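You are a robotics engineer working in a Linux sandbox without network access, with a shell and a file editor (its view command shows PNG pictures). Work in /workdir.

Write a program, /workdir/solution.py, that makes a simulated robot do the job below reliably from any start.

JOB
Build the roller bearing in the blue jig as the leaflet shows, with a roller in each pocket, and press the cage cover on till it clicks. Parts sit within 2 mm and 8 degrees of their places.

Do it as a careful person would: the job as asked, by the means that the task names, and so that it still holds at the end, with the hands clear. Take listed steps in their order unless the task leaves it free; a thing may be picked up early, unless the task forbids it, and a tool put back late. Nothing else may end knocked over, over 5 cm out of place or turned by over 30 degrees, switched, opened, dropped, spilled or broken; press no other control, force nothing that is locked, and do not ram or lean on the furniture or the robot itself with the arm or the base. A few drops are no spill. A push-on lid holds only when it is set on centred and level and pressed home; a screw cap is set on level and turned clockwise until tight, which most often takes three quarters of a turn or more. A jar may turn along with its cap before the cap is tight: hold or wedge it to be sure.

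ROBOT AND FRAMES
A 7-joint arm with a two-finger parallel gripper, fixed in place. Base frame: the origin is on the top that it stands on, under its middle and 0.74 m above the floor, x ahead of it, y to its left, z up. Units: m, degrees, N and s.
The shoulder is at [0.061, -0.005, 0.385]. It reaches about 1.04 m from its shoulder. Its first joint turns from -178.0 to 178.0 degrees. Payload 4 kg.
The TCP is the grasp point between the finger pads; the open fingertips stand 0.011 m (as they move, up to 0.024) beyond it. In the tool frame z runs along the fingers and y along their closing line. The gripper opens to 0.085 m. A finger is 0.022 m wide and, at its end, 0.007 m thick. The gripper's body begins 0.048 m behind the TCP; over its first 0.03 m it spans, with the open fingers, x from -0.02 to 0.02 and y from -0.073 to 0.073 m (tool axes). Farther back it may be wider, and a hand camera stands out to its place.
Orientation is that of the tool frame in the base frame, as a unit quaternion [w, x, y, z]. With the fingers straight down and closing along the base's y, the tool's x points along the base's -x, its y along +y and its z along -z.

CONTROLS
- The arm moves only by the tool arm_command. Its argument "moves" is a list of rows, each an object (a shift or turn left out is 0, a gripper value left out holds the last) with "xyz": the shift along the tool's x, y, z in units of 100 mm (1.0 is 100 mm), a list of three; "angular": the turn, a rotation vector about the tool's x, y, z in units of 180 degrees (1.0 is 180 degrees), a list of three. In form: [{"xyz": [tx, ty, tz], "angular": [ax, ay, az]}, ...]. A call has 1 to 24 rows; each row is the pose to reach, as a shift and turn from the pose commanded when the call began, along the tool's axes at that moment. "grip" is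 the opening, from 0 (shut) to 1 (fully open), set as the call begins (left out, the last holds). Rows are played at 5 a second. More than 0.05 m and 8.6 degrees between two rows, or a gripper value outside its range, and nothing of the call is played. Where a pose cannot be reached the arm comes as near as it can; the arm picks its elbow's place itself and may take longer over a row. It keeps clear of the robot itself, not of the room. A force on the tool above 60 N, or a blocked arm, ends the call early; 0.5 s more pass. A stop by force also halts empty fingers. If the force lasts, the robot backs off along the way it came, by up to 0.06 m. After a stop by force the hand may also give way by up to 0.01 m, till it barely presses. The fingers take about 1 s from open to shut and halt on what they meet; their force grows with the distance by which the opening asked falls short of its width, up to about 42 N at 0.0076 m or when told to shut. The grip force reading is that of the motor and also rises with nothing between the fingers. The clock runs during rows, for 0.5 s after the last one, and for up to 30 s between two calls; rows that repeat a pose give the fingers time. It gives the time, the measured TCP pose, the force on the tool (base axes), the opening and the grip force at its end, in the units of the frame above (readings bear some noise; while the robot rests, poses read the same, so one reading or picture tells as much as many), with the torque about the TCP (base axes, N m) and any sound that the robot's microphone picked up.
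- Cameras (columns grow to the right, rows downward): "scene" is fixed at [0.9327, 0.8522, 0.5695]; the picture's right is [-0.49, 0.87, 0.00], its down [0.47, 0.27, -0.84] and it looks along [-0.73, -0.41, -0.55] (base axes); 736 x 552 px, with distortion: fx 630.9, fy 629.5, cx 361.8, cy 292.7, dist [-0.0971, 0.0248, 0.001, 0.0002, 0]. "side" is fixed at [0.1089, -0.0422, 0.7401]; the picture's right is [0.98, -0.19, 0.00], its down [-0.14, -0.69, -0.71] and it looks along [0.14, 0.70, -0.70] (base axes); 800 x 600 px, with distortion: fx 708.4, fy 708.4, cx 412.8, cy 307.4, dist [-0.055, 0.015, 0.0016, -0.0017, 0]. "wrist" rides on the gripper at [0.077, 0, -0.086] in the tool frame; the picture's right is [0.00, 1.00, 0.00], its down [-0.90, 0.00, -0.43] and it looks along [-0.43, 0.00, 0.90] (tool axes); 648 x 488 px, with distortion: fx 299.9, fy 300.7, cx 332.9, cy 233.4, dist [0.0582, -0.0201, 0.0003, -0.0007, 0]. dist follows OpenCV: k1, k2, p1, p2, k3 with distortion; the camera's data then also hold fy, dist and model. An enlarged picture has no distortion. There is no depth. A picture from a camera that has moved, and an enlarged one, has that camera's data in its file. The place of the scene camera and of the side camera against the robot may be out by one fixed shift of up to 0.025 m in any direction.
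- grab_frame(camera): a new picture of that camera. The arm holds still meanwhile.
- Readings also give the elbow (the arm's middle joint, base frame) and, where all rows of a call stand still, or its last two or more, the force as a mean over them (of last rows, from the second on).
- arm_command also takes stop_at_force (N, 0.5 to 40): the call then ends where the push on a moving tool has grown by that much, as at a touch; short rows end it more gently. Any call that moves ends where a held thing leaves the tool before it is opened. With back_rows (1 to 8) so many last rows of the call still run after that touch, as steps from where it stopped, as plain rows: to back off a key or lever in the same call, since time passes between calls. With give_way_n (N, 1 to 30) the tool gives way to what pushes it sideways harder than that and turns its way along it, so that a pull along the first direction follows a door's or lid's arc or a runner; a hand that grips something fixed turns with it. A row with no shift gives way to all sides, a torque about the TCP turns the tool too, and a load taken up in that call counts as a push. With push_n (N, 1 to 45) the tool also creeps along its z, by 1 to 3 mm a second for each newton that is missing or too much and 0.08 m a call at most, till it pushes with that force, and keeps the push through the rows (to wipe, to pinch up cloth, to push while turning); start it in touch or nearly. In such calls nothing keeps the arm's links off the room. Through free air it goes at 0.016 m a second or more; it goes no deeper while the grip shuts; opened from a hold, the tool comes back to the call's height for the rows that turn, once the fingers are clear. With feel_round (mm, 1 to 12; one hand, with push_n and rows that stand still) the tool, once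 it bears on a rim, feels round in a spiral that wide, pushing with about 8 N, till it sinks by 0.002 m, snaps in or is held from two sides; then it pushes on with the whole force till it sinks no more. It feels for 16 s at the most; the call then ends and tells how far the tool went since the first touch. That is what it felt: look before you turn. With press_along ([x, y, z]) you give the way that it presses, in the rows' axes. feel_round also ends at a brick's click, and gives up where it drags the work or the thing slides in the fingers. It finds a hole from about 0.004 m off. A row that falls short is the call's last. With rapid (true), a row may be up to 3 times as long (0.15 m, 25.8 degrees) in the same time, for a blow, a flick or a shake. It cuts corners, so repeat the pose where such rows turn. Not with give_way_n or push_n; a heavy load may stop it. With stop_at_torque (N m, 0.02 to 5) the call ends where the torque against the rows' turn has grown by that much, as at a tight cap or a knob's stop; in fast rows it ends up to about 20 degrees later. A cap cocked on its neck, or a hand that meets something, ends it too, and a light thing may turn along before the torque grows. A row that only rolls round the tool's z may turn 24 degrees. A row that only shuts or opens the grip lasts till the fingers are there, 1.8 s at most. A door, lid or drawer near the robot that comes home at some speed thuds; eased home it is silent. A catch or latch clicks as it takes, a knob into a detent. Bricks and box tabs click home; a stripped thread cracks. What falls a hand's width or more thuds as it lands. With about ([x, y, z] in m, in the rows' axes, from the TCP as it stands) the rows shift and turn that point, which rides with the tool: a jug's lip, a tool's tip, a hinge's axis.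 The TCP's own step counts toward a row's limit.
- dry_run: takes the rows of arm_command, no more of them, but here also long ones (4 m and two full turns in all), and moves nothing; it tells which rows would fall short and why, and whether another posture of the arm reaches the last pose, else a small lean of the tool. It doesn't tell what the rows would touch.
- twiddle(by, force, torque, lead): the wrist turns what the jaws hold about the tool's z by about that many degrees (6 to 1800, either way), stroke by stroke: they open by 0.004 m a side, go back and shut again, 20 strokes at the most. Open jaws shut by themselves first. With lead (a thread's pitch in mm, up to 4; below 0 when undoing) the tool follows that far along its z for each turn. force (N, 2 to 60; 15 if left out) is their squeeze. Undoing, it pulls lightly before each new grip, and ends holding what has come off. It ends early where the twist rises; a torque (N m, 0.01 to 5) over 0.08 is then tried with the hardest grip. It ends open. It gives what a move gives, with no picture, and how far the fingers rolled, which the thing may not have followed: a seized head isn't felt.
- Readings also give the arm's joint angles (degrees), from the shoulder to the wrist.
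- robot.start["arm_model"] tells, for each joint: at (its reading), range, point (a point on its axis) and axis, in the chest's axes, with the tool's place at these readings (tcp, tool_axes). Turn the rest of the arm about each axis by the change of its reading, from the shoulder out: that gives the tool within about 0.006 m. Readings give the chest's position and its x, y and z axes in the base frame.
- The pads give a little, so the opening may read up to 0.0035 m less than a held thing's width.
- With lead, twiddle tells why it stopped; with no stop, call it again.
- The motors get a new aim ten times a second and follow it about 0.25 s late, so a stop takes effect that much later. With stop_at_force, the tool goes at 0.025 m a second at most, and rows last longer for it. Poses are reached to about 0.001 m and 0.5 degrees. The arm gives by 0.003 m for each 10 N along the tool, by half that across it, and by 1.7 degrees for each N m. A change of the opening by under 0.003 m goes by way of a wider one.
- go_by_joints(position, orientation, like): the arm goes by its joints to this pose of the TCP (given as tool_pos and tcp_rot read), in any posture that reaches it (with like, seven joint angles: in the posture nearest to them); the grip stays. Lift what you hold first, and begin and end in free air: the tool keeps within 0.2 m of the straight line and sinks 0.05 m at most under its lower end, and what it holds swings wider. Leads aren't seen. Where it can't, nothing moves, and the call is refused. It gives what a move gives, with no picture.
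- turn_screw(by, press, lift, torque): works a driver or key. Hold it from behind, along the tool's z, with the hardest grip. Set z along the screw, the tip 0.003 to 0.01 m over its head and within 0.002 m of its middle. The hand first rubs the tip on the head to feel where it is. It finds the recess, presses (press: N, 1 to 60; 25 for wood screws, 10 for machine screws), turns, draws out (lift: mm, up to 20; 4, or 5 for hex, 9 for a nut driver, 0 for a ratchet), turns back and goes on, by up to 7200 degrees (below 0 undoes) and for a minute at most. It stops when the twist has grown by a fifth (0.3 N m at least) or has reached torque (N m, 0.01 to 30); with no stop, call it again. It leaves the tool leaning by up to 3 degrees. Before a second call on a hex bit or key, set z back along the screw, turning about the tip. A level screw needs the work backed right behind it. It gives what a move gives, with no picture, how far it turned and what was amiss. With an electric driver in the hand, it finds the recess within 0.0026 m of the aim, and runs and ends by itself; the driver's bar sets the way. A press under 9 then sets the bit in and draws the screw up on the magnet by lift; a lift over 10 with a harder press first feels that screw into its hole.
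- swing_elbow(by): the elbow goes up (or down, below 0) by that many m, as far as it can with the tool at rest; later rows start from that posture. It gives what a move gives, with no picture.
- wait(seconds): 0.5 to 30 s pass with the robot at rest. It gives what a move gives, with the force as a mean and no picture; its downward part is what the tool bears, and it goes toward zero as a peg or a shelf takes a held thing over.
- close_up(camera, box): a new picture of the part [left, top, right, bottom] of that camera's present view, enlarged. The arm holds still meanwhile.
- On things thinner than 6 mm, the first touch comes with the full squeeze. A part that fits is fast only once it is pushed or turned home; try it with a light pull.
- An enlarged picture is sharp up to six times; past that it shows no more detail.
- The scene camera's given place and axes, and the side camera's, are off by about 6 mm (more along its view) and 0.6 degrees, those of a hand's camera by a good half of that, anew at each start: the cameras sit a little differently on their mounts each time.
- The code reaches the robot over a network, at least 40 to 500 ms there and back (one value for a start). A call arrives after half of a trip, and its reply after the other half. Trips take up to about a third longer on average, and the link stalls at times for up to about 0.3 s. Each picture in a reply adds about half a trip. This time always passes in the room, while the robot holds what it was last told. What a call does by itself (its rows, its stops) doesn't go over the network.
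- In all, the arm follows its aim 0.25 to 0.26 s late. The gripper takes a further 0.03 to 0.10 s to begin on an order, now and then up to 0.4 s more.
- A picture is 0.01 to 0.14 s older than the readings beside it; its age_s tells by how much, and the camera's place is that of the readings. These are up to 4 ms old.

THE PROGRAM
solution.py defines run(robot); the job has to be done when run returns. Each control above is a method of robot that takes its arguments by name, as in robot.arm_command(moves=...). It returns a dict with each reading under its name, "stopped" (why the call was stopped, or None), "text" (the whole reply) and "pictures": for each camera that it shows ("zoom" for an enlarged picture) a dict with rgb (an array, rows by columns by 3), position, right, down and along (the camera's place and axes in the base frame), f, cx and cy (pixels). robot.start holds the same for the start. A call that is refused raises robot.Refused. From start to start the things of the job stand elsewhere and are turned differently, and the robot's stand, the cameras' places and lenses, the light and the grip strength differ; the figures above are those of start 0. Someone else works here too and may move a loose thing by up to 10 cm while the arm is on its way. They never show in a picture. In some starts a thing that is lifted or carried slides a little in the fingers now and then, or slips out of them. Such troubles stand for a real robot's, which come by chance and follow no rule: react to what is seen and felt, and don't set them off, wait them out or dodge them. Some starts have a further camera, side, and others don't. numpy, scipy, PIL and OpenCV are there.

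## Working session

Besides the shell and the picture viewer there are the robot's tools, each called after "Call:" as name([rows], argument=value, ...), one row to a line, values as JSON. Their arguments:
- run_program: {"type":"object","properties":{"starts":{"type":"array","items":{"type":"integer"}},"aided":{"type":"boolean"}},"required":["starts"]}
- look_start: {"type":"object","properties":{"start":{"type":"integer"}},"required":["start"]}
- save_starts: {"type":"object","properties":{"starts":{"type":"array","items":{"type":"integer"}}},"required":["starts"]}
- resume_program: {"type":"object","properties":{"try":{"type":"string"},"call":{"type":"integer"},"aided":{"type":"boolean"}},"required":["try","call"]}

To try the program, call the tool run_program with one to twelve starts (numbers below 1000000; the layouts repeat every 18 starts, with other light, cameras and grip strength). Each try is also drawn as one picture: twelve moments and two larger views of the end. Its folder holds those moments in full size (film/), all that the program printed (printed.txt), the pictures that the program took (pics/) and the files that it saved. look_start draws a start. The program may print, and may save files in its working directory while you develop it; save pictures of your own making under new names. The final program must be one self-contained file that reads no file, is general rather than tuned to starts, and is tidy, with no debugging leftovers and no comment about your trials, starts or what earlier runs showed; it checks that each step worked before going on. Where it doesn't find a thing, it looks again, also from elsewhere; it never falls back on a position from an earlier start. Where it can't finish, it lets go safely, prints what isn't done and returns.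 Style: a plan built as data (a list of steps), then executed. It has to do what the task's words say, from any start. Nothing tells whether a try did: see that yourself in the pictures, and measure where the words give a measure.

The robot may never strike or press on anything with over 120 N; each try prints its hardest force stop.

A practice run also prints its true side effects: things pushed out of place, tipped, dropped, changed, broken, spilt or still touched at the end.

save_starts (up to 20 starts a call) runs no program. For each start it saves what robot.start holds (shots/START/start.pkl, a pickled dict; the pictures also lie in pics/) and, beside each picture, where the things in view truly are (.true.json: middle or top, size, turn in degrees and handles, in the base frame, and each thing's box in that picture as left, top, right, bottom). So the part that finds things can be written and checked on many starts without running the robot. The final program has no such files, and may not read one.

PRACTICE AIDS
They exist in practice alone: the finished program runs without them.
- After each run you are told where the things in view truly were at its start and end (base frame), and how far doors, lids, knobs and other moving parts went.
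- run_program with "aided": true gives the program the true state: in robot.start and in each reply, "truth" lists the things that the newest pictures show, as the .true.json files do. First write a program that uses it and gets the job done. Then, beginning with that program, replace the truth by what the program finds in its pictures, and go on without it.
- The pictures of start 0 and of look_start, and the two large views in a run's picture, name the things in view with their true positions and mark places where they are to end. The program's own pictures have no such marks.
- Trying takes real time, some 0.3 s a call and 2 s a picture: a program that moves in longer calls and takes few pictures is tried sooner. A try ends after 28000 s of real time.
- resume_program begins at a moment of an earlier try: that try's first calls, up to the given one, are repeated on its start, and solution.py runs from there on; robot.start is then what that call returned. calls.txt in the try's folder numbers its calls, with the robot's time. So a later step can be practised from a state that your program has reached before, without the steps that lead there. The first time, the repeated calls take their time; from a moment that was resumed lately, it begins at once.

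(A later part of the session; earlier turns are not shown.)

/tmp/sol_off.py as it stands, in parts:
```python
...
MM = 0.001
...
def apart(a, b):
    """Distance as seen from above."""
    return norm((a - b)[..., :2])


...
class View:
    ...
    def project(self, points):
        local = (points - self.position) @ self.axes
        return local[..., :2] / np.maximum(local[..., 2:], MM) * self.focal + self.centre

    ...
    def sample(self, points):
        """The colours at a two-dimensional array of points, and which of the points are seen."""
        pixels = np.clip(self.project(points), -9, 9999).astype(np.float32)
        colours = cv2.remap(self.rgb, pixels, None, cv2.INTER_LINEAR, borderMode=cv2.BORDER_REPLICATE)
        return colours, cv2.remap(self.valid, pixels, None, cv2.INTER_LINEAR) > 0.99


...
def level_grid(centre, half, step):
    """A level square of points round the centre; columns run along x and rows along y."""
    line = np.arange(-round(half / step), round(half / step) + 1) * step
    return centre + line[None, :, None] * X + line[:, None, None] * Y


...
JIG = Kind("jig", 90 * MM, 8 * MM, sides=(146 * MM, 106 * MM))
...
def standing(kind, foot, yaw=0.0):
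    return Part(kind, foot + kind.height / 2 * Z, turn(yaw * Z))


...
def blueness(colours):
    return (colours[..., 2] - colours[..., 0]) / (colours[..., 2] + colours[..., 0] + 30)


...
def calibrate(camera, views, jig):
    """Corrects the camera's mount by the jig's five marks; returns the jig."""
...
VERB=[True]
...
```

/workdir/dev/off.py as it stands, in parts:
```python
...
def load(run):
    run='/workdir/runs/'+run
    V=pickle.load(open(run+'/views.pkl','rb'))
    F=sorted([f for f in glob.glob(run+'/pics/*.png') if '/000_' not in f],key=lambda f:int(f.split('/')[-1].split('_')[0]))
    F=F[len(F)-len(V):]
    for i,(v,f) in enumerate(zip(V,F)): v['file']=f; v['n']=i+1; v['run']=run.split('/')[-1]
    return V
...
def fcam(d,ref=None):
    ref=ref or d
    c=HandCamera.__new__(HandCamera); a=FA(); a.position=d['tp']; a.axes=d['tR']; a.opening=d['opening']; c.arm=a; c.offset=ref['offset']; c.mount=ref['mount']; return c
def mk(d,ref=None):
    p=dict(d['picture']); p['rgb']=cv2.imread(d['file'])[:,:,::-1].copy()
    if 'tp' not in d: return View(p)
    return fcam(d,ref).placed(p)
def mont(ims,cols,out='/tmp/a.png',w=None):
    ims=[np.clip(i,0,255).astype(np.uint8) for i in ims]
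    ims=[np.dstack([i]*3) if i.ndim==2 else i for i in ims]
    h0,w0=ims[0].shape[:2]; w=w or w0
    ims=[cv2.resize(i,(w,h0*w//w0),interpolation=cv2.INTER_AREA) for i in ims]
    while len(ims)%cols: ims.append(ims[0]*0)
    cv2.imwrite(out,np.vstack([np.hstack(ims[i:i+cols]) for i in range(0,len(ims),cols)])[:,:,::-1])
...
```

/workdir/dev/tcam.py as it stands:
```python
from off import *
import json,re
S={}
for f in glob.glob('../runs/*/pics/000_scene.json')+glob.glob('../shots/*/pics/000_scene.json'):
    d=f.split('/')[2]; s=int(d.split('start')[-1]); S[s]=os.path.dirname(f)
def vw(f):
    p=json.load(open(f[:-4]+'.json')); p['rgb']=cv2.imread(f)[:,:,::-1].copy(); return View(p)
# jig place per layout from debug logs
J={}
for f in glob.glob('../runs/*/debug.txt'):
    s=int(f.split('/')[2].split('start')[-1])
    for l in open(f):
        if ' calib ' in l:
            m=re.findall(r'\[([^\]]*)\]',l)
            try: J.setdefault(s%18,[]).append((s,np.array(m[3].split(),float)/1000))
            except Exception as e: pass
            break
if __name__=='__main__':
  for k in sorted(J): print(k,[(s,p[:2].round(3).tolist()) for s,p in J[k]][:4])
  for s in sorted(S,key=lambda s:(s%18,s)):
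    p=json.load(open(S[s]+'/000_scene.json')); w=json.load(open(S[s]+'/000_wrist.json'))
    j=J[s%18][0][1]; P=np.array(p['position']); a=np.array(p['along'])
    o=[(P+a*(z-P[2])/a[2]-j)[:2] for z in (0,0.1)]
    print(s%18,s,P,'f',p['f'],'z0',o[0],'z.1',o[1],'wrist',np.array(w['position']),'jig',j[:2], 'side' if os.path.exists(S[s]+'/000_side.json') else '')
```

Call:
run_program(starts=[76,79,382,320,379,359,339,332,328,327,346,377], aided=true)

```text
start 76: the program ran to its end; ended at 51 s after 34 calls; force stops 0; side effects: none; picture: runs/024_start76/film.png
truly, at the start (base frame, m): outer ring middle [0.578, -0.376, 0.014], turned 159.0 degrees; brass cage middle [0.372, -0.371, 0.012], turned -62.0 degrees; steel roller middle [0.454, -0.352, 0.01], turned 116.0 degrees; steel roller middle [0.395, -0.207, 0.018], turned -108.0 degrees; steel roller middle [0.531, -0.134, 0.01], turned -77.0 degrees; steel roller middle [0.602, -0.145, 0.01], turned 173.0 degrees; steel roller middle [0.745, -0.159, 0.01], turned -102.0 degrees; steel roller middle [0.662, -0.335, 0.01], turned 158.0 degrees; steel roller middle [0.879, -0.222, 0.01], turned 165.0 degrees; steel roller middle [0.826, -0.165, 0.01], turned 2.0 degrees; inner ring middle [0.428, -0.119, 0.017], turned -68.0 degrees; bronze cage cover middle [0.839, -0.34, 0.017], turned -30.0 degrees; leaflet middle [0.444, 0.073, 0.133], turned 11.0 degrees
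truly, at the end (base frame, m): outer ring middle [0.578, -0.376, 0.014], turned 159.0 degrees; brass cage middle [0.372, -0.371, 0.012], turned -62.0 degrees; steel roller middle [0.454, -0.352, 0.01], turned 116.0 degrees; steel roller middle [0.395, -0.207, 0.018], turned -108.0 degrees; steel roller middle [0.531, -0.134, 0.01], turned -77.0 degrees; steel roller middle [0.602, -0.145, 0.01], turned 173.0 degrees; steel roller middle [0.745, -0.159, 0.01], turned -102.0 degrees; steel roller middle [0.662, -0.335, 0.01], turned 158.0 degrees; steel roller middle [0.879, -0.222, 0.01], turned 165.0 degrees; steel roller middle [0.826, -0.165, 0.01], turned 2.0 degrees; inner ring middle [0.428, -0.119, 0.017], turned -68.0 degrees; bronze cage cover middle [0.839, -0.34, 0.017], turned -30.0 degrees; drilled beech board middle [0.66, -0.238, 0.008], turned 0.0 degrees; leaflet middle [0.444, 0.073, 0.133], turned 11.0 degrees; ribbed beech block middle [0.839, -0.34, 0.007], turned -30.0 degrees
The bearing is built.

start 79: the program ran to its end; ended at 53 s after 34 calls; force stops 0; side effects: none; picture: runs/024_start79/film.png
truly, at the start (base frame, m): outer ring middle [0.368, -0.091, 0.014], turned -142.0 degrees; brass cage middle [0.209, -0.221, 0.012], turned -66.0 degrees; steel roller middle [0.643, -0.109, 0.01], turned 19.0 degrees; steel roller middle [0.564, -0.347, 0.01], turned 3.0 degrees; steel roller middle [0.558, -0.311, 0.01], turned 128.0 degrees; steel roller middle [0.622, -0.15, 0.01], turned 97.0 degrees; steel roller middle [0.455, -0.165, 0.01], turned 173.0 degrees; steel roller middle [0.624, -0.341, 0.01], turned -30.0 degrees; steel roller middle [0.531, -0.113, 0.01], turned 148.0 degrees; steel roller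 middle [0.792, -0.144, 0.01], turned 20.0 degrees; inner ring middle [0.3, -0.255, 0.017], turned -146.0 degrees; bronze cage cover middle [0.849, -0.304, 0.017], turned 30.0 degrees; leaflet middle [0.488, 0.123, 0.133], turned 13.0 degrees; small orange bin middle [0.89, 0.182, 0.05], turned 4.0 degrees
truly, at the end (base frame, m): outer ring middle [0.368, -0.091, 0.014], turned -142.0 degrees; brass cage middle [0.209, -0.221, 0.012], turned -66.0 degrees; steel roller middle [0.643, -0.109, 0.01], turned 19.0 degrees; steel roller middle [0.564, -0.347, 0.01], turned 3.0 degrees; steel roller middle [0.558, -0.311, 0.01], turned 128.0 degrees; steel roller middle [0.622, -0.15, 0.01], turned 97.0 degrees; steel roller middle [0.455, -0.165, 0.01], turned 173.0 degrees; steel roller middle [0.624, -0.341, 0.01], turned -30.0 degrees; steel roller middle [0.531, -0.113, 0.01], turned 148.0 degrees; steel roller middle [0.792, -0.144, 0.01], turned 20.0 degrees; inner ring middle [0.3, -0.255, 0.017], turned -146.0 degrees; bronze cage cover middle [0.849, -0.304, 0.017], turned 30.0 degrees; drilled beech board middle [0.66, -0.238, 0.008], turned 0.0 degrees; ribbed beech block middle [0.849, -0.304, 0.007], turned 30.0 degrees; leaflet middle [0.488, 0.123, 0.133], turned 13.0 degrees
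The bearing is built.

start 382: the program ran to its end; ended at 51 s after 35 calls; force stops 0; side effects: none; picture: runs/024_start382/film.png
truly, at the start (base frame, m): outer ring middle [0.578, -0.376, 0.014], turned 159.0 degrees; brass cage middle [0.372, -0.371, 0.012], turned -62.0 degrees; steel roller middle [0.454, -0.352, 0.01], turned 116.0 degrees; steel roller middle [0.395, -0.207, 0.018], turned -108.0 degrees; steel roller middle [0.531, -0.134, 0.01], turned -77.0 degrees; steel roller middle [0.602, -0.145, 0.01], turned 173.0 degrees; steel roller middle [0.745, -0.159, 0.01], turned -102.0 degrees; steel roller middle [0.662, -0.335, 0.01], turned 158.0 degrees; steel roller middle [0.879, -0.222, 0.01], turned 165.0 degrees; steel roller middle [0.826, -0.165, 0.01], turned 2.0 degrees; inner ring middle [0.428, -0.119, 0.017], turned -68.0 degrees; bronze cage cover middle [0.839, -0.34, 0.017], turned -30.0 degrees; leaflet middle [0.444, 0.073, 0.133], turned 11.0 degrees
truly, at the end (base frame, m): outer ring middle [0.578, -0.376, 0.014], turned 159.0 degrees; brass cage middle [0.372, -0.371, 0.012], turned -62.0 degrees; steel roller middle [0.454, -0.352, 0.01], turned 116.0 degrees; steel roller middle [0.395, -0.207, 0.018], turned -108.0 degrees; steel roller middle [0.531, -0.134, 0.01], turned -77.0 degrees; steel roller middle [0.602, -0.145, 0.01], turned 173.0 degrees; steel roller middle [0.745, -0.159, 0.01], turned -102.0 degrees; steel roller middle [0.662, -0.335, 0.01], turned 158.0 degrees; steel roller middle [0.879, -0.222, 0.01], turned 165.0 degrees; steel roller middle [0.826, -0.165, 0.01], turned 2.0 degrees; inner ring middle [0.428, -0.119, 0.017], turned -68.0 degrees; bronze cage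 cover middle [0.839, -0.34, 0.017], turned -30.0 degrees; drilled beech board middle [0.66, -0.238, 0.008], turned 0.0 degrees; leaflet middle [0.444, 0.073, 0.133], turned 11.0 degrees; ribbed beech block middle [0.839, -0.34, 0.007], turned -30.0 degrees
The bearing is built.

start 320: the program ran to its end; ended at 42 s after 37 calls; force stops 0; side effects: none; picture: runs/024_start320/film.png
truly, at the start (base frame, m): outer ring middle [0.259, -0.284, 0.014], turned -76.0 degrees; brass cage middle [0.457, -0.327, 0.012], turned 118.0 degrees; steel roller middle [0.567, -0.05, 0.01], turned -145.0 degrees; steel roller middle [0.512, -0.075, 0.01], turned 86.0 degrees; steel roller middle [0.758, -0.146, 0.01], turned -7.0 degrees; steel roller middle [0.42, -0.117, 0.01], turned -125.0 degrees; steel roller middle [0.594, -0.289, 0.01], turned -64.0 degrees; steel roller middle [0.773, -0.277, 0.01], turned -11.0 degrees; steel roller middle [0.336, -0.179, 0.018], turned 94.0 degrees; steel roller middle [0.861, -0.182, 0.01], turned -32.0 degrees; inner ring middle [0.287, -0.1, 0.017], turned 43.0 degrees; bronze cage cover middle [0.689, -0.075, 0.017], turned -13.0 degrees; drilled beech board middle [0.61, -0.188, 0.008], turned 0.0 degrees; ribbed beech block middle [0.689, -0.075, 0.007], turned -13.0 degrees; leaflet middle [0.362, 0.127, 0.133], turned 2.0 degrees
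truly, at the end (base frame, m): outer ring middle [0.259, -0.284, 0.014], turned -76.0 degrees; brass cage middle [0.457, -0.327, 0.012], turned 118.0 degrees; steel roller middle [0.567, -0.05, 0.01], turned -145.0 degrees; steel roller middle [0.512, -0.075, 0.01], turned 86.0 degrees; steel roller middle [0.758, -0.146, 0.01], turned -7.0 degrees; steel roller middle [0.42, -0.117, 0.01], turned -125.0 degrees; steel roller middle [0.594, -0.289, 0.01], turned -64.0 degrees; steel roller middle [0.773, -0.277, 0.01], turned -11.0 degrees; steel roller middle [0.336, -0.179, 0.018], turned 94.0 degrees; steel roller middle [0.861, -0.182, 0.01], turned -32.0 degrees; inner ring middle [0.287, -0.1, 0.017], turned 43.0 degrees; bronze cage cover middle [0.689, -0.075, 0.017], turned -13.0 degrees; drilled beech board middle [0.61, -0.188, 0.008], turned 0.0 degrees; ribbed beech block middle [0.689, -0.075, 0.007], turned -13.0 degrees; leaflet middle [0.362, 0.127, 0.133], turned 2.0 degrees
The bearing is built.

start 379: the program ran to its end; ended at 50 s after 34 calls; force stops 0; side effects: none; picture: runs/024_start379/film.png
truly, at the start (base frame, m): outer ring middle [0.362, -0.042, 0.014], turned 50.0 degrees; brass cage middle [0.115, -0.231, 0.012], turned 0.0 degrees; steel roller middle [0.3, -0.267, 0.01], turned 74.0 degrees; steel roller middle [0.446, -0.225, 0.018], turned -124.0 degrees; steel roller middle [0.363, -0.14, 0.018], turned -21.0 degrees; steel roller middle [0.512, -0.252, 0.01], turned -155.0 degrees; steel roller middle [0.26, -0.173, 0.01], turned 61.0 degrees; steel roller middle [0.271, -0.21, 0.01], turned 29.0 degrees; steel roller middle [0.834, -0.226, 0.01], turned 25.0 degrees; steel roller middle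 [0.587, -0.099, 0.01], turned 20.0 degrees; inner ring middle [0.368, -0.32, 0.017], turned -148.0 degrees; bronze cage cover middle [0.77, -0.182, 0.017], turned 1.0 degrees; leaflet middle [0.46, 0.162, 0.133], turned -9.0 degrees; small orange bin middle [0.84, 0.232, 0.05], turned 4.0 degrees
truly, at the end (base frame, m): outer ring middle [0.362, -0.042, 0.014], turned 50.0 degrees; brass cage middle [0.115, -0.231, 0.012], turned 0.0 degrees; steel roller middle [0.3, -0.267, 0.01], turned 74.0 degrees; steel roller middle [0.446, -0.225, 0.018], turned -124.0 degrees; steel roller middle [0.363, -0.14, 0.018], turned -21.0 degrees; steel roller middle [0.512, -0.252, 0.01], turned -155.0 degrees; steel roller middle [0.26, -0.173, 0.01], turned 61.0 degrees; steel roller middle [0.271, -0.21, 0.01], turned 29.0 degrees; steel roller middle [0.834, -0.226, 0.01], turned 25.0 degrees; steel roller middle [0.587, -0.099, 0.01], turned 20.0 degrees; inner ring middle [0.368, -0.32, 0.017], turned -148.0 degrees; bronze cage cover middle [0.77, -0.182, 0.017], turned 1.0 degrees; drilled beech board middle [0.61, -0.188, 0.008], turned 0.0 degrees; ribbed beech block middle [0.77, -0.182, 0.007], turned 1.0 degrees; leaflet middle [0.46, 0.162, 0.133], turned -9.0 degrees
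The bearing is built.

start 359: the program ran to its end; ended at 48 s after 34 calls; force stops 0; side effects: none; picture: runs/024_start359/film.png
truly, at the start (base frame, m): outer ring middle [0.34, -0.356, 0.014], turned 61.0 degrees; brass cage middle [0.296, -0.194, 0.012], turned -74.0 degrees; steel roller middle [0.703, -0.269, 0.01], turned 41.0 degrees; steel roller middle [0.89, -0.245, 0.01], turned -116.0 degrees; steel roller middle [0.424, -0.347, 0.01], turned -107.0 degrees; steel roller middle [0.704, -0.359, 0.01], turned -75.0 degrees; steel roller middle [0.417, -0.16, 0.01], turned 119.0 degrees; steel roller middle [0.435, -0.123, 0.01], turned -141.0 degrees; steel roller middle [0.45, -0.301, 0.01], turned 74.0 degrees; steel roller middle [0.559, -0.173, 0.01], turned -36.0 degrees; inner ring middle [0.173, -0.35, 0.017], turned 51.0 degrees; bronze cage cover middle [0.771, -0.374, 0.017], turned 0.0 degrees; leaflet middle [0.418, 0.032, 0.133], turned -2.0 degrees
truly, at the end (base frame, m): outer ring middle [0.34, -0.356, 0.014], turned 61.0 degrees; brass cage middle [0.296, -0.194, 0.012], turned -74.0 degrees; steel roller middle [0.703, -0.269, 0.01], turned 41.0 degrees; steel roller middle [0.89, -0.245, 0.01], turned -116.0 degrees; steel roller middle [0.424, -0.347, 0.01], turned -107.0 degrees; steel roller middle [0.704, -0.359, 0.01], turned -75.0 degrees; steel roller middle [0.417, -0.16, 0.01], turned 119.0 degrees; steel roller middle [0.435, -0.123, 0.01], turned -141.0 degrees; steel roller middle [0.45, -0.301, 0.01], turned 74.0 degrees; steel roller middle [0.559, -0.173, 0.01], turned -36.0 degrees; inner ring middle [0.173, -0.35, 0.017], turned 51.0 degrees; bronze cage cover middle [0.771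, -0.374, 0.017], turned 0.0 degrees; drilled beech board middle [0.668, -0.215, 0.008], turned 2.0 degrees; leaflet middle [0.418, 0.032, 0.133], turned -2.0 degrees; ribbed beech block middle [0.771, -0.374, 0.007], turned 0.0 degrees
The bearing is built.

start 339: the program ran to its end; ended at 51 s after 34 calls; force stops 0; side effects: none; picture: runs/024_start339/film.png
truly, at the start (base frame, m): outer ring middle [0.316, 0.204, 0.014], turned -141.0 degrees; brass cage middle [0.333, 0.368, 0.012], turned 144.0 degrees; steel roller middle [0.753, 0.137, 0.01], turned 56.0 degrees; steel roller middle [0.605, 0.355, 0.01], turned -176.0 degrees; steel roller middle [0.859, 0.188, 0.01], turned 91.0 degrees; steel roller middle [0.941, 0.275, 0.01], turned 16.0 degrees; steel roller middle [0.719, 0.107, 0.01], turned -3.0 degrees; steel roller middle [0.393, 0.296, 0.01], turned -29.0 degrees; steel roller middle [0.537, 0.145, 0.01], turned 150.0 degrees; steel roller middle [0.644, 0.301, 0.01], turned 36.0 degrees; inner ring middle [0.217, 0.047, 0.017], turned 37.0 degrees; bronze cage cover middle [0.901, 0.154, 0.017], turned -22.0 degrees; bronze guide bush middle [0.087, 0.242, 0.013], turned 0.0 degrees; leaflet middle [0.548, 0.562, 0.133], turned 5.0 degrees; bronze guide bush middle [0.025, 0.242, 0.013], turned 0.0 degrees; black press shank middle [-0.061, 0.267, 0.046], turned 0.0 degrees
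truly, at the end (base frame, m): outer ring middle [0.316, 0.204, 0.014], turned -141.0 degrees; brass cage middle [0.333, 0.368, 0.012], turned 144.0 degrees; steel roller middle [0.753, 0.137, 0.01], turned 56.0 degrees; steel roller middle [0.605, 0.355, 0.01], turned -176.0 degrees; steel roller middle [0.859, 0.188, 0.01], turned 91.0 degrees; steel roller middle [0.941, 0.275, 0.01], turned 16.0 degrees; steel roller middle [0.719, 0.107, 0.01], turned -3.0 degrees; steel roller middle [0.393, 0.296, 0.01], turned -29.0 degrees; steel roller middle [0.537, 0.145, 0.01], turned 150.0 degrees; steel roller middle [0.644, 0.301, 0.01], turned 36.0 degrees; inner ring middle [0.217, 0.047, 0.017], turned 37.0 degrees; bronze cage cover middle [0.901, 0.154, 0.017], turned -22.0 degrees; drilled beech board middle [0.71, 0.212, 0.008], turned 0.0 degrees; leaflet middle [0.548, 0.562, 0.133], turned 5.0 degrees; ribbed beech block middle [0.901, 0.154, 0.007], turned -22.0 degrees
The bearing is built.

start 332: the program ran to its end; ended at 46 s after 38 calls; force stops 0; side effects: none; picture: runs/024_start332/film.png
truly, at the start (base frame, m): outer ring middle [0.471, 0.345, 0.014], turned -50.0 degrees; brass cage middle [0.28, 0.364, 0.012], turned 167.0 degrees; steel roller middle [0.584, 0.306, 0.01], turned 91.0 degrees; steel roller middle [0.701, 0.24, 0.01], turned 66.0 degrees; steel roller middle [0.835, 0.256, 0.01], turned -71.0 degrees; steel roller middle [0.626, 0.095, 0.01], turned 101.0 degrees; steel roller middle [0.372, 0.147, 0.007], turned 177.0 degrees; steel roller middle [0.673, 0.286, 0.01], turned -5.0 degrees; steel roller middle [0.711, 0.303, 0.01], turned 33.0 degrees; steel roller middle [0.491, 0.165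, 0.01], turned 11.0 degrees; inner ring middle [0.285, 0.204, 0.017], turned -151.0 degrees; bronze cage cover middle [0.798, 0.13, 0.017], turned -18.0 degrees; drilled beech board middle [0.6, 0.202, 0.008], turned -3.0 degrees; ribbed beech block middle [0.798, 0.13, 0.007], turned -18.0 degrees
truly, at the end (base frame, m): outer ring middle [0.471, 0.345, 0.014], turned -50.0 degrees; brass cage middle [0.28, 0.364, 0.012], turned 167.0 degrees; steel roller middle [0.584, 0.306, 0.01], turned 91.0 degrees; steel roller middle [0.701, 0.24, 0.01], turned 66.0 degrees; steel roller middle [0.835, 0.256, 0.01], turned -71.0 degrees; steel roller middle [0.626, 0.095, 0.01], turned 101.0 degrees; steel roller middle [0.372, 0.147, 0.007], turned 177.0 degrees; steel roller middle [0.673, 0.286, 0.01], turned -5.0 degrees; steel roller middle [0.711, 0.303, 0.01], turned 33.0 degrees; steel roller middle [0.491, 0.165, 0.01], turned 11.0 degrees; inner ring middle [0.285, 0.204, 0.017], turned -151.0 degrees; bronze cage cover middle [0.798, 0.13, 0.017], turned -18.0 degrees; drilled beech board middle [0.6, 0.202, 0.008], turned -3.0 degrees; leaflet middle [0.364, 0.552, 0.133], turned -9.0 degrees; ribbed beech block middle [0.798, 0.13, 0.007], turned -18.0 degrees
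The bearing is built.

start 328: the program ran to its end; ended at 41 s after 34 calls; force stops 0; side effects: none; picture: runs/024_start328/film.png
truly, at the start (base frame, m): outer ring middle [0.578, -0.376, 0.014], turned 159.0 degrees; brass cage middle [0.372, -0.371, 0.012], turned -62.0 degrees; steel roller middle [0.454, -0.352, 0.01], turned 116.0 degrees; steel roller middle [0.395, -0.207, 0.018], turned -108.0 degrees; steel roller middle [0.531, -0.134, 0.01], turned -77.0 degrees; steel roller middle [0.602, -0.145, 0.01], turned 173.0 degrees; steel roller middle [0.745, -0.159, 0.01], turned -102.0 degrees; steel roller middle [0.662, -0.335, 0.01], turned 158.0 degrees; steel roller middle [0.879, -0.222, 0.01], turned 165.0 degrees; steel roller middle [0.826, -0.165, 0.01], turned 2.0 degrees; inner ring middle [0.428, -0.119, 0.017], turned -68.0 degrees; bronze cage cover middle [0.839, -0.34, 0.017], turned -30.0 degrees; drilled beech board middle [0.66, -0.238, 0.008], turned 0.0 degrees; leaflet middle [0.444, 0.073, 0.133], turned 11.0 degrees
truly, at the end (base frame, m): outer ring middle [0.578, -0.376, 0.014], turned 159.0 degrees; brass cage middle [0.372, -0.371, 0.012], turned -62.0 degrees; steel roller middle [0.454, -0.352, 0.01], turned 116.0 degrees; steel roller middle [0.395, -0.207, 0.018], turned -108.0 degrees; steel roller middle [0.531, -0.134, 0.01], turned -77.0 degrees; steel roller middle [0.602, -0.145, 0.01], turned 173.0 degrees; steel roller middle [0.745, -0.159, 0.01], turned -102.0 degrees; steel roller middle [0.662, -0.335, 0.01], turned 158.0 degrees; steel roller middle [0.879, -0.222, 0.01], turned 165.0 degrees; steel roller middle [0.826, -0.165, 0.01], turned 2.0 degrees; inner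 ring middle [0.428, -0.119, 0.017], turned -68.0 degrees; bronze cage cover middle [0.839, -0.34, 0.017], turned -30.0 degrees; drilled beech board middle [0.66, -0.238, 0.008], turned 0.0 degrees; leaflet middle [0.444, 0.073, 0.133], turned 11.0 degrees; ribbed beech block middle [0.839, -0.34, 0.007], turned -30.0 degrees
The bearing is built.

start 327: the program ran to its end; ended at 126 s after 98 calls; force stops 0; side effects: none; picture: runs/024_start327/film.png
truly, at the start (base frame, m): outer ring middle [0.168, -0.326, 0.014], turned -104.0 degrees; brass cage middle [0.305, -0.363, 0.012], turned -115.0 degrees; steel roller middle [0.628, -0.328, 0.01], turned -96.0 degrees; steel roller middle [0.571, -0.164, 0.01], turned -97.0 degrees; steel roller middle [0.48, -0.186, 0.01], turned 9.0 degrees; steel roller middle [0.29, -0.211, 0.018], turned 67.0 degrees; steel roller middle [0.427, -0.356, 0.01], turned -26.0 degrees; steel roller middle [0.586, -0.105, 0.01], turned -25.0 degrees; steel roller middle [0.779, -0.222, 0.01], turned -83.0 degrees; steel roller middle [0.434, -0.288, 0.01], turned -156.0 degrees; inner ring middle [0.208, -0.076, 0.017], turned 29.0 degrees; bronze cage cover middle [0.727, -0.175, 0.017], turned -2.0 degrees; leaflet middle [0.348, 0.134, 0.133], turned 11.0 degrees; small orange bin middle [0.79, 0.182, 0.05], turned 4.0 degrees; ribbed beech block middle [0.727, -0.175, 0.007], turned -2.0 degrees; drilled beech board middle [0.562, -0.25, 0.008], turned -4.0 degrees
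truly, at the end (base frame, m): outer ring middle [0.168, -0.326, 0.014], turned -104.0 degrees; brass cage middle [0.305, -0.363, 0.012], turned -115.0 degrees; steel roller middle [0.628, -0.328, 0.01], turned -96.0 degrees; steel roller middle [0.571, -0.164, 0.01], turned -97.0 degrees; steel roller middle [0.48, -0.186, 0.01], turned 9.0 degrees; steel roller middle [0.29, -0.211, 0.018], turned 67.0 degrees; steel roller middle [0.427, -0.356, 0.01], turned -26.0 degrees; steel roller middle [0.586, -0.105, 0.01], turned -25.0 degrees; steel roller middle [0.779, -0.222, 0.01], turned -83.0 degrees; steel roller middle [0.434, -0.288, 0.01], turned -156.0 degrees; inner ring middle [0.208, -0.076, 0.017], turned 29.0 degrees; bronze cage cover middle [0.727, -0.175, 0.017], turned -2.0 degrees; drilled beech board middle [0.562, -0.25, 0.008], turned -4.0 degrees; ribbed beech block middle [0.727, -0.175, 0.007], turned -2.0 degrees; leaflet middle [0.348, 0.134, 0.133], turned 11.0 degrees
find the jig: the jig's peg and bolts were not seen
find the jig: the jig's peg and bolts were not seen
find the jig: the jig's peg and bolts were not seen
Not done: find the jig

start 346: the program ran to its end; ended at 50 s after 39 calls; force stops 0; side effects: none; picture: runs/024_start346/film.png
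truly, at the start (base frame, m): outer ring middle [0.578, -0.376, 0.014], turned 159.0 degrees; brass cage middle [0.372, -0.371, 0.012], turned -62.0 degrees; steel roller middle [0.454, -0.352, 0.01], turned 116.0 degrees; steel roller middle [0.395, -0.207, 0.018], turned -108.0 degrees; steel roller middle [0.531, -0.134, 0.01], turned -77.0 degrees; steel roller middle [0.602, -0.145, 0.01], turned 173.0 degrees; steel roller middle [0.745, -0.159, 0.01], turned -102.0 degrees; steel roller middle [0.662, -0.335, 0.01], turned 158.0 degrees; steel roller middle [0.879, -0.222, 0.01], turned 165.0 degrees; steel roller middle [0.826, -0.165, 0.01], turned 2.0 degrees; inner ring middle [0.428, -0.119, 0.017], turned -68.0 degrees; bronze cage cover middle [0.839, -0.34, 0.017], turned -30.0 degrees; leaflet middle [0.444, 0.073, 0.133], turned 11.0 degrees; drilled beech board middle [0.66, -0.238, 0.008], turned 0.0 degrees; ribbed beech block middle [0.839, -0.34, 0.007], turned -30.0 degrees
truly, at the end (base frame, m): outer ring middle [0.578, -0.376, 0.014], turned 159.0 degrees; brass cage middle [0.372, -0.371, 0.012], turned -62.0 degrees; steel roller middle [0.454, -0.352, 0.01], turned 116.0 degrees; steel roller middle [0.395, -0.207, 0.018], turned -108.0 degrees; steel roller middle [0.531, -0.134, 0.01], turned -77.0 degrees; steel roller middle [0.602, -0.145, 0.01], turned 173.0 degrees; steel roller middle [0.745, -0.159, 0.01], turned -102.0 degrees; steel roller middle [0.662, -0.335, 0.01], turned 158.0 degrees; steel roller middle [0.879, -0.222, 0.01], turned 165.0 degrees; steel roller middle [0.826, -0.165, 0.01], turned 2.0 degrees; inner ring middle [0.428, -0.119, 0.017], turned -68.0 degrees; bronze cage cover middle [0.839, -0.34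, 0.017], turned -30.0 degrees; drilled beech board middle [0.66, -0.238, 0.008], turned 0.0 degrees; leaflet middle [0.444, 0.073, 0.133], turned 11.0 degrees; ribbed beech block middle [0.839, -0.34, 0.007], turned -30.0 degrees
The bearing is built.

start 377: the program ran to its end; ended at 46 s after 34 calls; force stops 0; side effects: none; picture: runs/024_start377/film.png
truly, at the start (base frame, m): outer ring middle [0.34, -0.356, 0.014], turned 61.0 degrees; brass cage middle [0.296, -0.194, 0.012], turned -74.0 degrees; steel roller middle [0.703, -0.269, 0.01], turned 41.0 degrees; steel roller middle [0.89, -0.245, 0.01], turned -116.0 degrees; steel roller middle [0.424, -0.347, 0.01], turned -107.0 degrees; steel roller middle [0.704, -0.359, 0.01], turned -75.0 degrees; steel roller middle [0.417, -0.16, 0.01], turned 119.0 degrees; steel roller middle [0.435, -0.123, 0.01], turned -141.0 degrees; steel roller middle [0.45, -0.301, 0.01], turned 74.0 degrees; steel roller middle [0.559, -0.173, 0.01], turned -36.0 degrees; inner ring middle [0.173, -0.35, 0.017], turned 51.0 degrees; bronze cage cover middle [0.771, -0.374, 0.017], turned 0.0 degrees; round die insert middle [0.03, -0.278, 0.007], turned 0.0 degrees; bronze guide bush middle [0.037, -0.208, 0.013], turned 0.0 degrees; round die insert middle [-0.025, -0.278, 0.007], turned 0.0 degrees
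truly, at the end (base frame, m): outer ring middle [0.34, -0.356, 0.014], turned 61.0 degrees; brass cage middle [0.296, -0.194, 0.012], turned -74.0 degrees; steel roller middle [0.703, -0.269, 0.01], turned 41.0 degrees; steel roller middle [0.89, -0.245, 0.01], turned -116.0 degrees; steel roller middle [0.424, -0.347, 0.01], turned -107.0 degrees; steel roller middle [0.704, -0.359, 0.01], turned -75.0 degrees; steel roller middle [0.417, -0.16, 0.01], turned 119.0 degrees; steel roller middle [0.435, -0.123, 0.01], turned -141.0 degrees; steel roller middle [0.45, -0.301, 0.01], turned 74.0 degrees; steel roller middle [0.559, -0.173, 0.01], turned -36.0 degrees; inner ring middle [0.173, -0.35, 0.017], turned 51.0 degrees; bronze cage cover middle [0.771, -0.374, 0.017], turned 0.0 degrees; drilled beech board middle [0.668, -0.215, 0.008], turned 2.0 degrees; ribbed beech block middle [0.771, -0.374, 0.007], turned 0.0 degrees; leaflet middle [0.418, 0.032, 0.133], turned -2.0 degrees
The bearing is built.
```

```bash
cd /workdir/dev && for d in ../runs/024_*; do echo $d $(grep -E "plate|calib|SHORT" $d/debug.txt | cut -c1-130); done; python3 - <<'E'
from off import *
V=load('024_start327')
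mont([mk(d).rgb for d in V[:10]]+[cv2.imread(f'../runs/024_start327/pics/000_{c}.png')[:,:,::-1] for c in ('scene','side')],4,w=400)
E
```

```text
../runs/024_start320 [11|v2] plate [ 0.52 -0.15 0. ] <jig [ 401.37 -186.79 4. ] tilt 0.0 m 0.96> 5 [35|v10] calib 36 [-2.75 3.82 -1.13] [ 0.41 -0.11 -0.02] 0.14 [ 399.86 -183.03 4. ] -179.98
../runs/024_start327 [11|v2] plate [ 0.35 -0.23 0. ] <jig [ 349.46 -230.98 4. ] tilt 0.0 m 0.95> 5 [43|v12] plate [ 0.35 -0.23 0. ] <jig [ 349.46 -229.98 4. ] tilt 0.0 m 0.96> 5 [72|v22] plate [ 0.35 -0.23 0. ] <jig [ 350.46 -229.98 4. ] tilt 0.0 m 0.97> 5
../runs/024_start328 [8|v2] plate [ 0.46 -0.24 0. ] <jig [ 454.67 -231.71 4. ] tilt 0.0 m 0.92> 5 [32|v10] calib 26 [2.47 0.53 9.56] [ 0.03 0.16 -0.26] 0.12 [ 449.73 -232.93 4. ] -179.93
../runs/024_start332 [11|v2] plate [0.4 0.19 0. ] <jig [398.08 218.62 4. ] tilt 0.0 m 0.97> 5 [36|v10] calib 33 [-1.1 0.12 -0.3 ] [-0.18 0.33 -0.28] 0.12 [399.98 217.26 4. ] -179.91
../runs/024_start339 [8|v2] plate [0.49 0.21 0. ] <jig [500.93 220.97 4. ] tilt 0.0 m 1.00> 5 [32|v10] calib 36 [ 2.34 1.66 -1.08] [-0.04 0.14 -0.21] 0.13 [499.99 216.9 4. ] 179.96
../runs/024_start346 [12|v2] plate [ 0.46 -0.22 0. ] <jig [ 454.78 -230.02 4. ] tilt 0.0 m 0.99> 5 [37|v10] calib 27 [-2.34 3.69 -1.17] [ 0.01 0.01 -0.1 ] 0.11 [ 449.7 -233.21 4. ] -179.88
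../runs/024_start359 [8|v2] plate [ 0.44 -0.22 0. ] <jig [ 454.23 -232.8 4. ] tilt 0.0 m 0.94> 5 [32|v10] calib 30 [-3.76 1.55 1.78] [ 0.08 0.04 -0.06] 0.13 [ 449.82 -232.99 4. ] 179.95
../runs/024_start377 [8|v2] plate [ 0.46 -0.22 0. ] <jig [ 456.36 -236.88 4. ] tilt 0.0 m 0.94> 5 [32|v10] calib 30 [-4.73 2.52 10.06] [-0.27 0.52 0.18] 0.13 [ 449.83 -233.05 4. ] 0.10
../runs/024_start379 [8|v2] plate [ 0.39 -0.18 0. ] <jig [ 400.07 -180.18 4. ] tilt 0.0 m 0.89> 5 [32|v10] calib 24 [2.78 2.35 5.82] [ 0.35 -0.25 -0.11] 0.08 [ 399.85 -182.93 4. ] 179.95
../runs/024_start382 [8|v2] plate [ 0.45 -0.23 0. ] <jig [ 453.59 -229.68 4. ] tilt 0.0 m 0.96> 5 [33|v10] calib 29 [-1.69 2.28 2.81] [0.1 0.09 0.02] 0.07 [ 449.83 -233.03 4. ] -179.83
../runs/024_start76 [8|v2] plate [ 0.46 -0.24 0. ] <jig [ 444.49 -232.3 4. ] tilt 0.0 m 0.98> 5 [32|v10] calib 25 [-0.01 -5.21 -4.18] [-0.06 -0.35 0. ] 0.13 [ 449.94 -233.04 4. ] 179.97
../runs/024_start79 [8|v2] plate [ 0.45 -0.24 0. ] <jig [ 447.88 -228.41 4. ] tilt 0.0 m 0.99> 5 [32|v10] calib 34 [ 1.62 -2.51 -1.06] [ 0.32 0.12 -0.06] 0.10 [ 449.96 -233.07 4. ] -179.93
```

View /tmp/a.png

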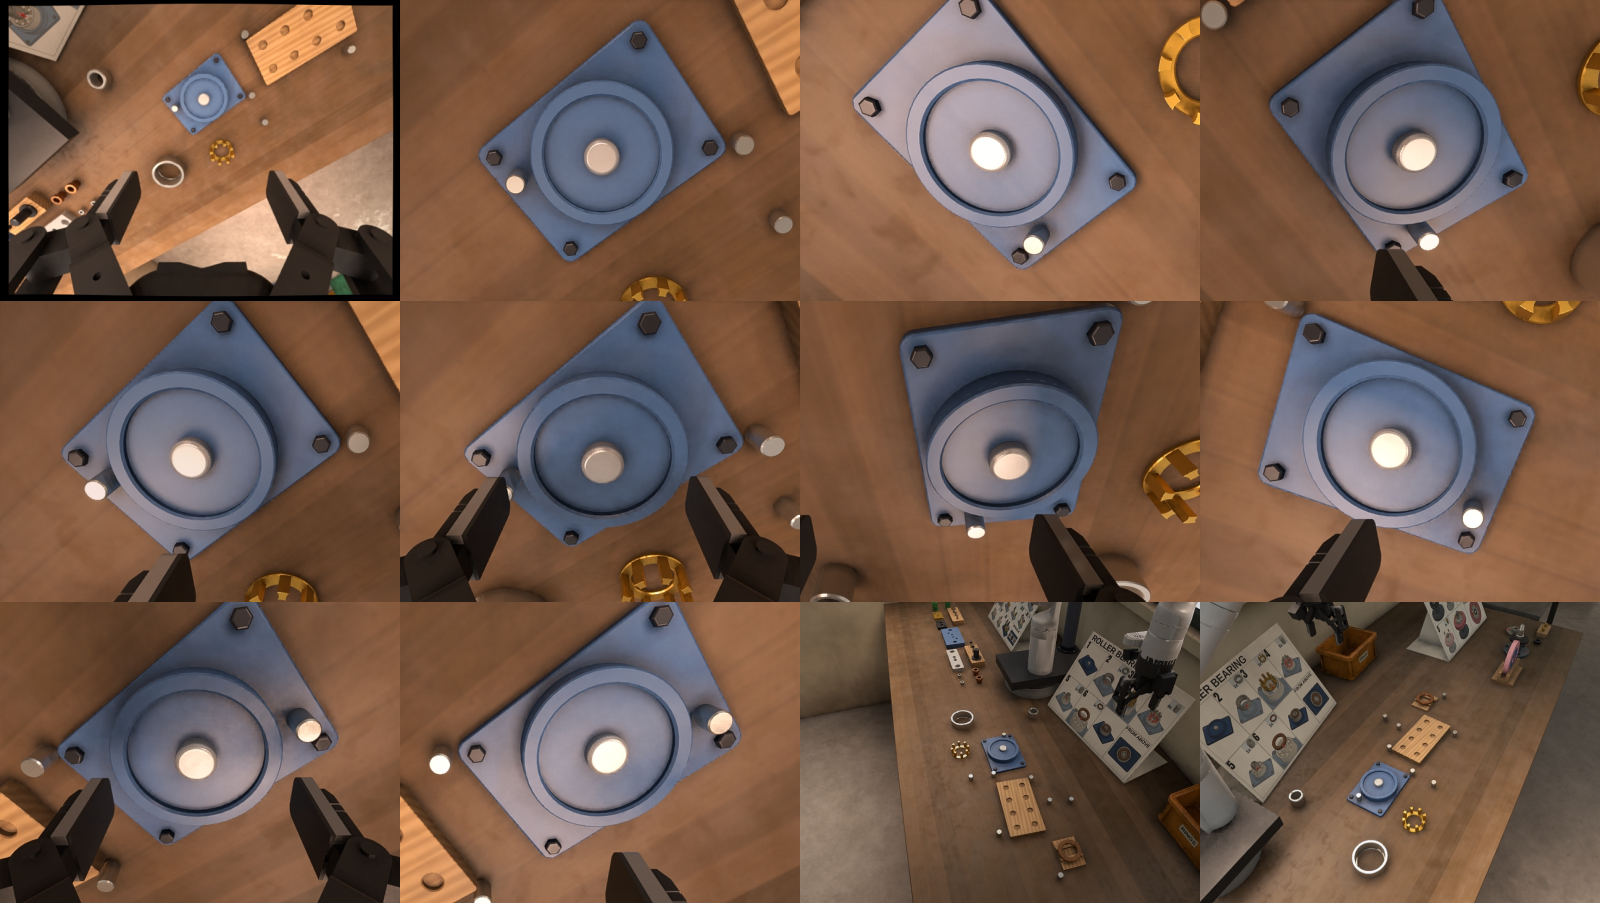

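```bash
cd /workdir/dev && cat > tmark.py <<'E'
from off import *
from tcam import J
import time
VERB[0]=False
old=sol_off.find_mark
def new(view, point, radius):
    step = 0.2 * MM
    grid = level_grid(point, radius + 14 * MM, step)
    colours, seen = view.sample(grid)
    colours = cv2.GaussianBlur(colours, (0, 0), 1.0)
    blue, light = blueness(colours), colours[..., 2]
    masks = [blue < 0.5 * np.percentile(blue, 75) - by for by in np.arange(0, 0.13, 0.02)]
    masks += [light < share * np.percentile(light, 75) for share in (0.55, 0.45, 0.65)]
    disc = cv2.getStructuringElement(cv2.MORPH_ELLIPSE, (21, 21))
    for mask in masks:
        count, labels = cv2.connectedComponents(cv2.morphologyEx(mask.astype(np.uint8), cv2.MORPH_OPEN, disc))
        found = []
        for label in range(1, count):
            patch = ndimage.binary_fill_holes(labels == label)
            middle = grid[patch].mean(0)
            size = np.sqrt(patch.sum() / np.pi) * step
            whole = seen[patch].all() and patch[1:-1, 1:-1].sum() == patch.sum()
            if whole and abs(size / radius - 1) < 0.2 and apart(grid[patch], middle).max() < 1.3 * size:
                found.append(middle)
        if found:
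            return view.project(min(found, key=lambda middle: apart(middle, point)))
    return None
def new2(view, point, radius, dark=True):
    step = 0.2 * MM
    grid = level_grid(point, radius + 14 * MM, step)
    colours, seen = view.sample(grid)
    colours = cv2.GaussianBlur(colours, (0, 0), 1.0)
    blue, light = blueness(colours), colours[..., 2]
    masks = [blue < 0.5 * np.percentile(blue, 75) - by for by in np.arange(-0.04, 0.13, 0.02)]
    if dark: masks += [light < share * np.percentile(light, 75) for share in (0.55, 0.45, 0.65)]
    disc = cv2.getStructuringElement(cv2.MORPH_ELLIPSE, (21, 21))
    found = []
    for mask in masks:
        for outline in cv2.findContours(cv2.morphologyEx(mask.astype(np.uint8), cv2.MORPH_OPEN, disc), cv2.RETR_EXTERNAL, cv2.CHAIN_APPROX_NONE)[0]:
            patch = cv2.drawContours(np.zeros(mask.shape, np.uint8), [outline], 0, 1, -1) > 0
            size = np.sqrt(patch.sum() / np.pi) * step
            if abs(size / radius - 1) < 0.2 and seen[patch].all() and patch[1:-1, 1:-1].sum() == patch.sum():
                middle = grid[patch].mean(0)
                if apart(grid[patch], middle).max() < 1.3 * size:
                    found.append(middle)
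    if not found: return None
    nearest = min(found, key=lambda middle: apart(middle, point))
    return view.project(np.median([m for m in found if apart(m, nearest) < 3 * MM], 0))
runs={}
for f in sorted(glob.glob('../runs/*/views.pkl')):
    r=f.split('/')[2]
    if int(r[:3])>=10: runs[int(r.split('start')[1])]=r
LOG=[]
sol_off.debug=lambda *a: LOG.append(a)
res={}
for s,r in runs.items():
    V=[d for d in load(r) if d.get('kind')=='calib'][:8]
    if len(V)<8: continue
    views=[mk(d) for d in V]; jig=standing(JIG,*V[0]['jig']); row=[]
    for fn in (old,new,new2):
        sol_off.find_mark=fn; c=fcam(V[0]); t=time.time()
        try:
            j=calibrate(c,views,jig); a=LOG[-1]
            # where the TCP appears, in camera axes
            row.append([a[1],a[4],*((j.foot-J[s%18][0][1].round(3))[:2]/MM),*((np.array([0,0,.02])-c.offset)@c.mount/MM),time.time()-t])
        except Trouble as e: row.append([np.nan]*8)
    res[s]=row
pickle.dump(res,open('/tmp/mark.pkl','wb'))
A=np.array(list(res.values())); print(len(A))
for k in range(3):
    a=A[:,k]; print('fail',np.isnan(a[:,0]).sum(),'count',np.nanpercentile(a[:,0],[0,10,50]),'res',np.nanpercentile(a[:,1],[50,90,100]),'jig mean',np.nanmean(a[:,2:4],0),'sd',np.nanstd(a[:,2:4],0),'max',np.nanmax(abs(a[:,2:4]),0),'tcp diff',np.nanmean(a[:,4:7]-A[:,0,4:7],0),np.nanstd(a[:,4:7]-A[:,0,4:7],0),np.nanmax(abs(a[:,4:7]-A[:,0,4:7]),0),'t',np.nanmean(a[:,7]))
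print(np.array(res[327]))
E
python3 tmark.py
```

```text
53
fail 1 count [23.  25.1 31. ] res [0.12 0.15 0.17] jig mean [-0.14  0.04] sd [0.13 0.12] max [0.36 0.38] tcp diff [0. 0. 0.] [0. 0. 0.] [0. 0. 0.] t 0.4715880293112535
fail 0 count [30.  32.2 35. ] res [0.14 0.18 0.22] jig mean [-0.14  0.04] sd [0.13 0.13] max [0.38 0.39] tcp diff [-0.01  0.03 -0.03] [0.03 0.05 0.09] [0.12 0.19 0.25] t 0.8933333046031449
fail 0 count [31. 33. 36.] res [0.14 0.17 0.19] jig mean [-0.13  0.02] sd [0.14 0.13] max [0.42 0.43] tcp diff [-0.03  0.11 -0.13] [0.06 0.08 0.14] [0.24 0.44 0.53] t 1.4250513517631676
[[   nan    nan    nan    nan    nan    nan    nan    nan]
 [ 35.     0.22  -0.05  -0.05  -1.39  21.42 130.62   1.25]
 [ 35.     0.19  -0.01  -0.05  -1.46  21.56 130.43   1.28]]
```

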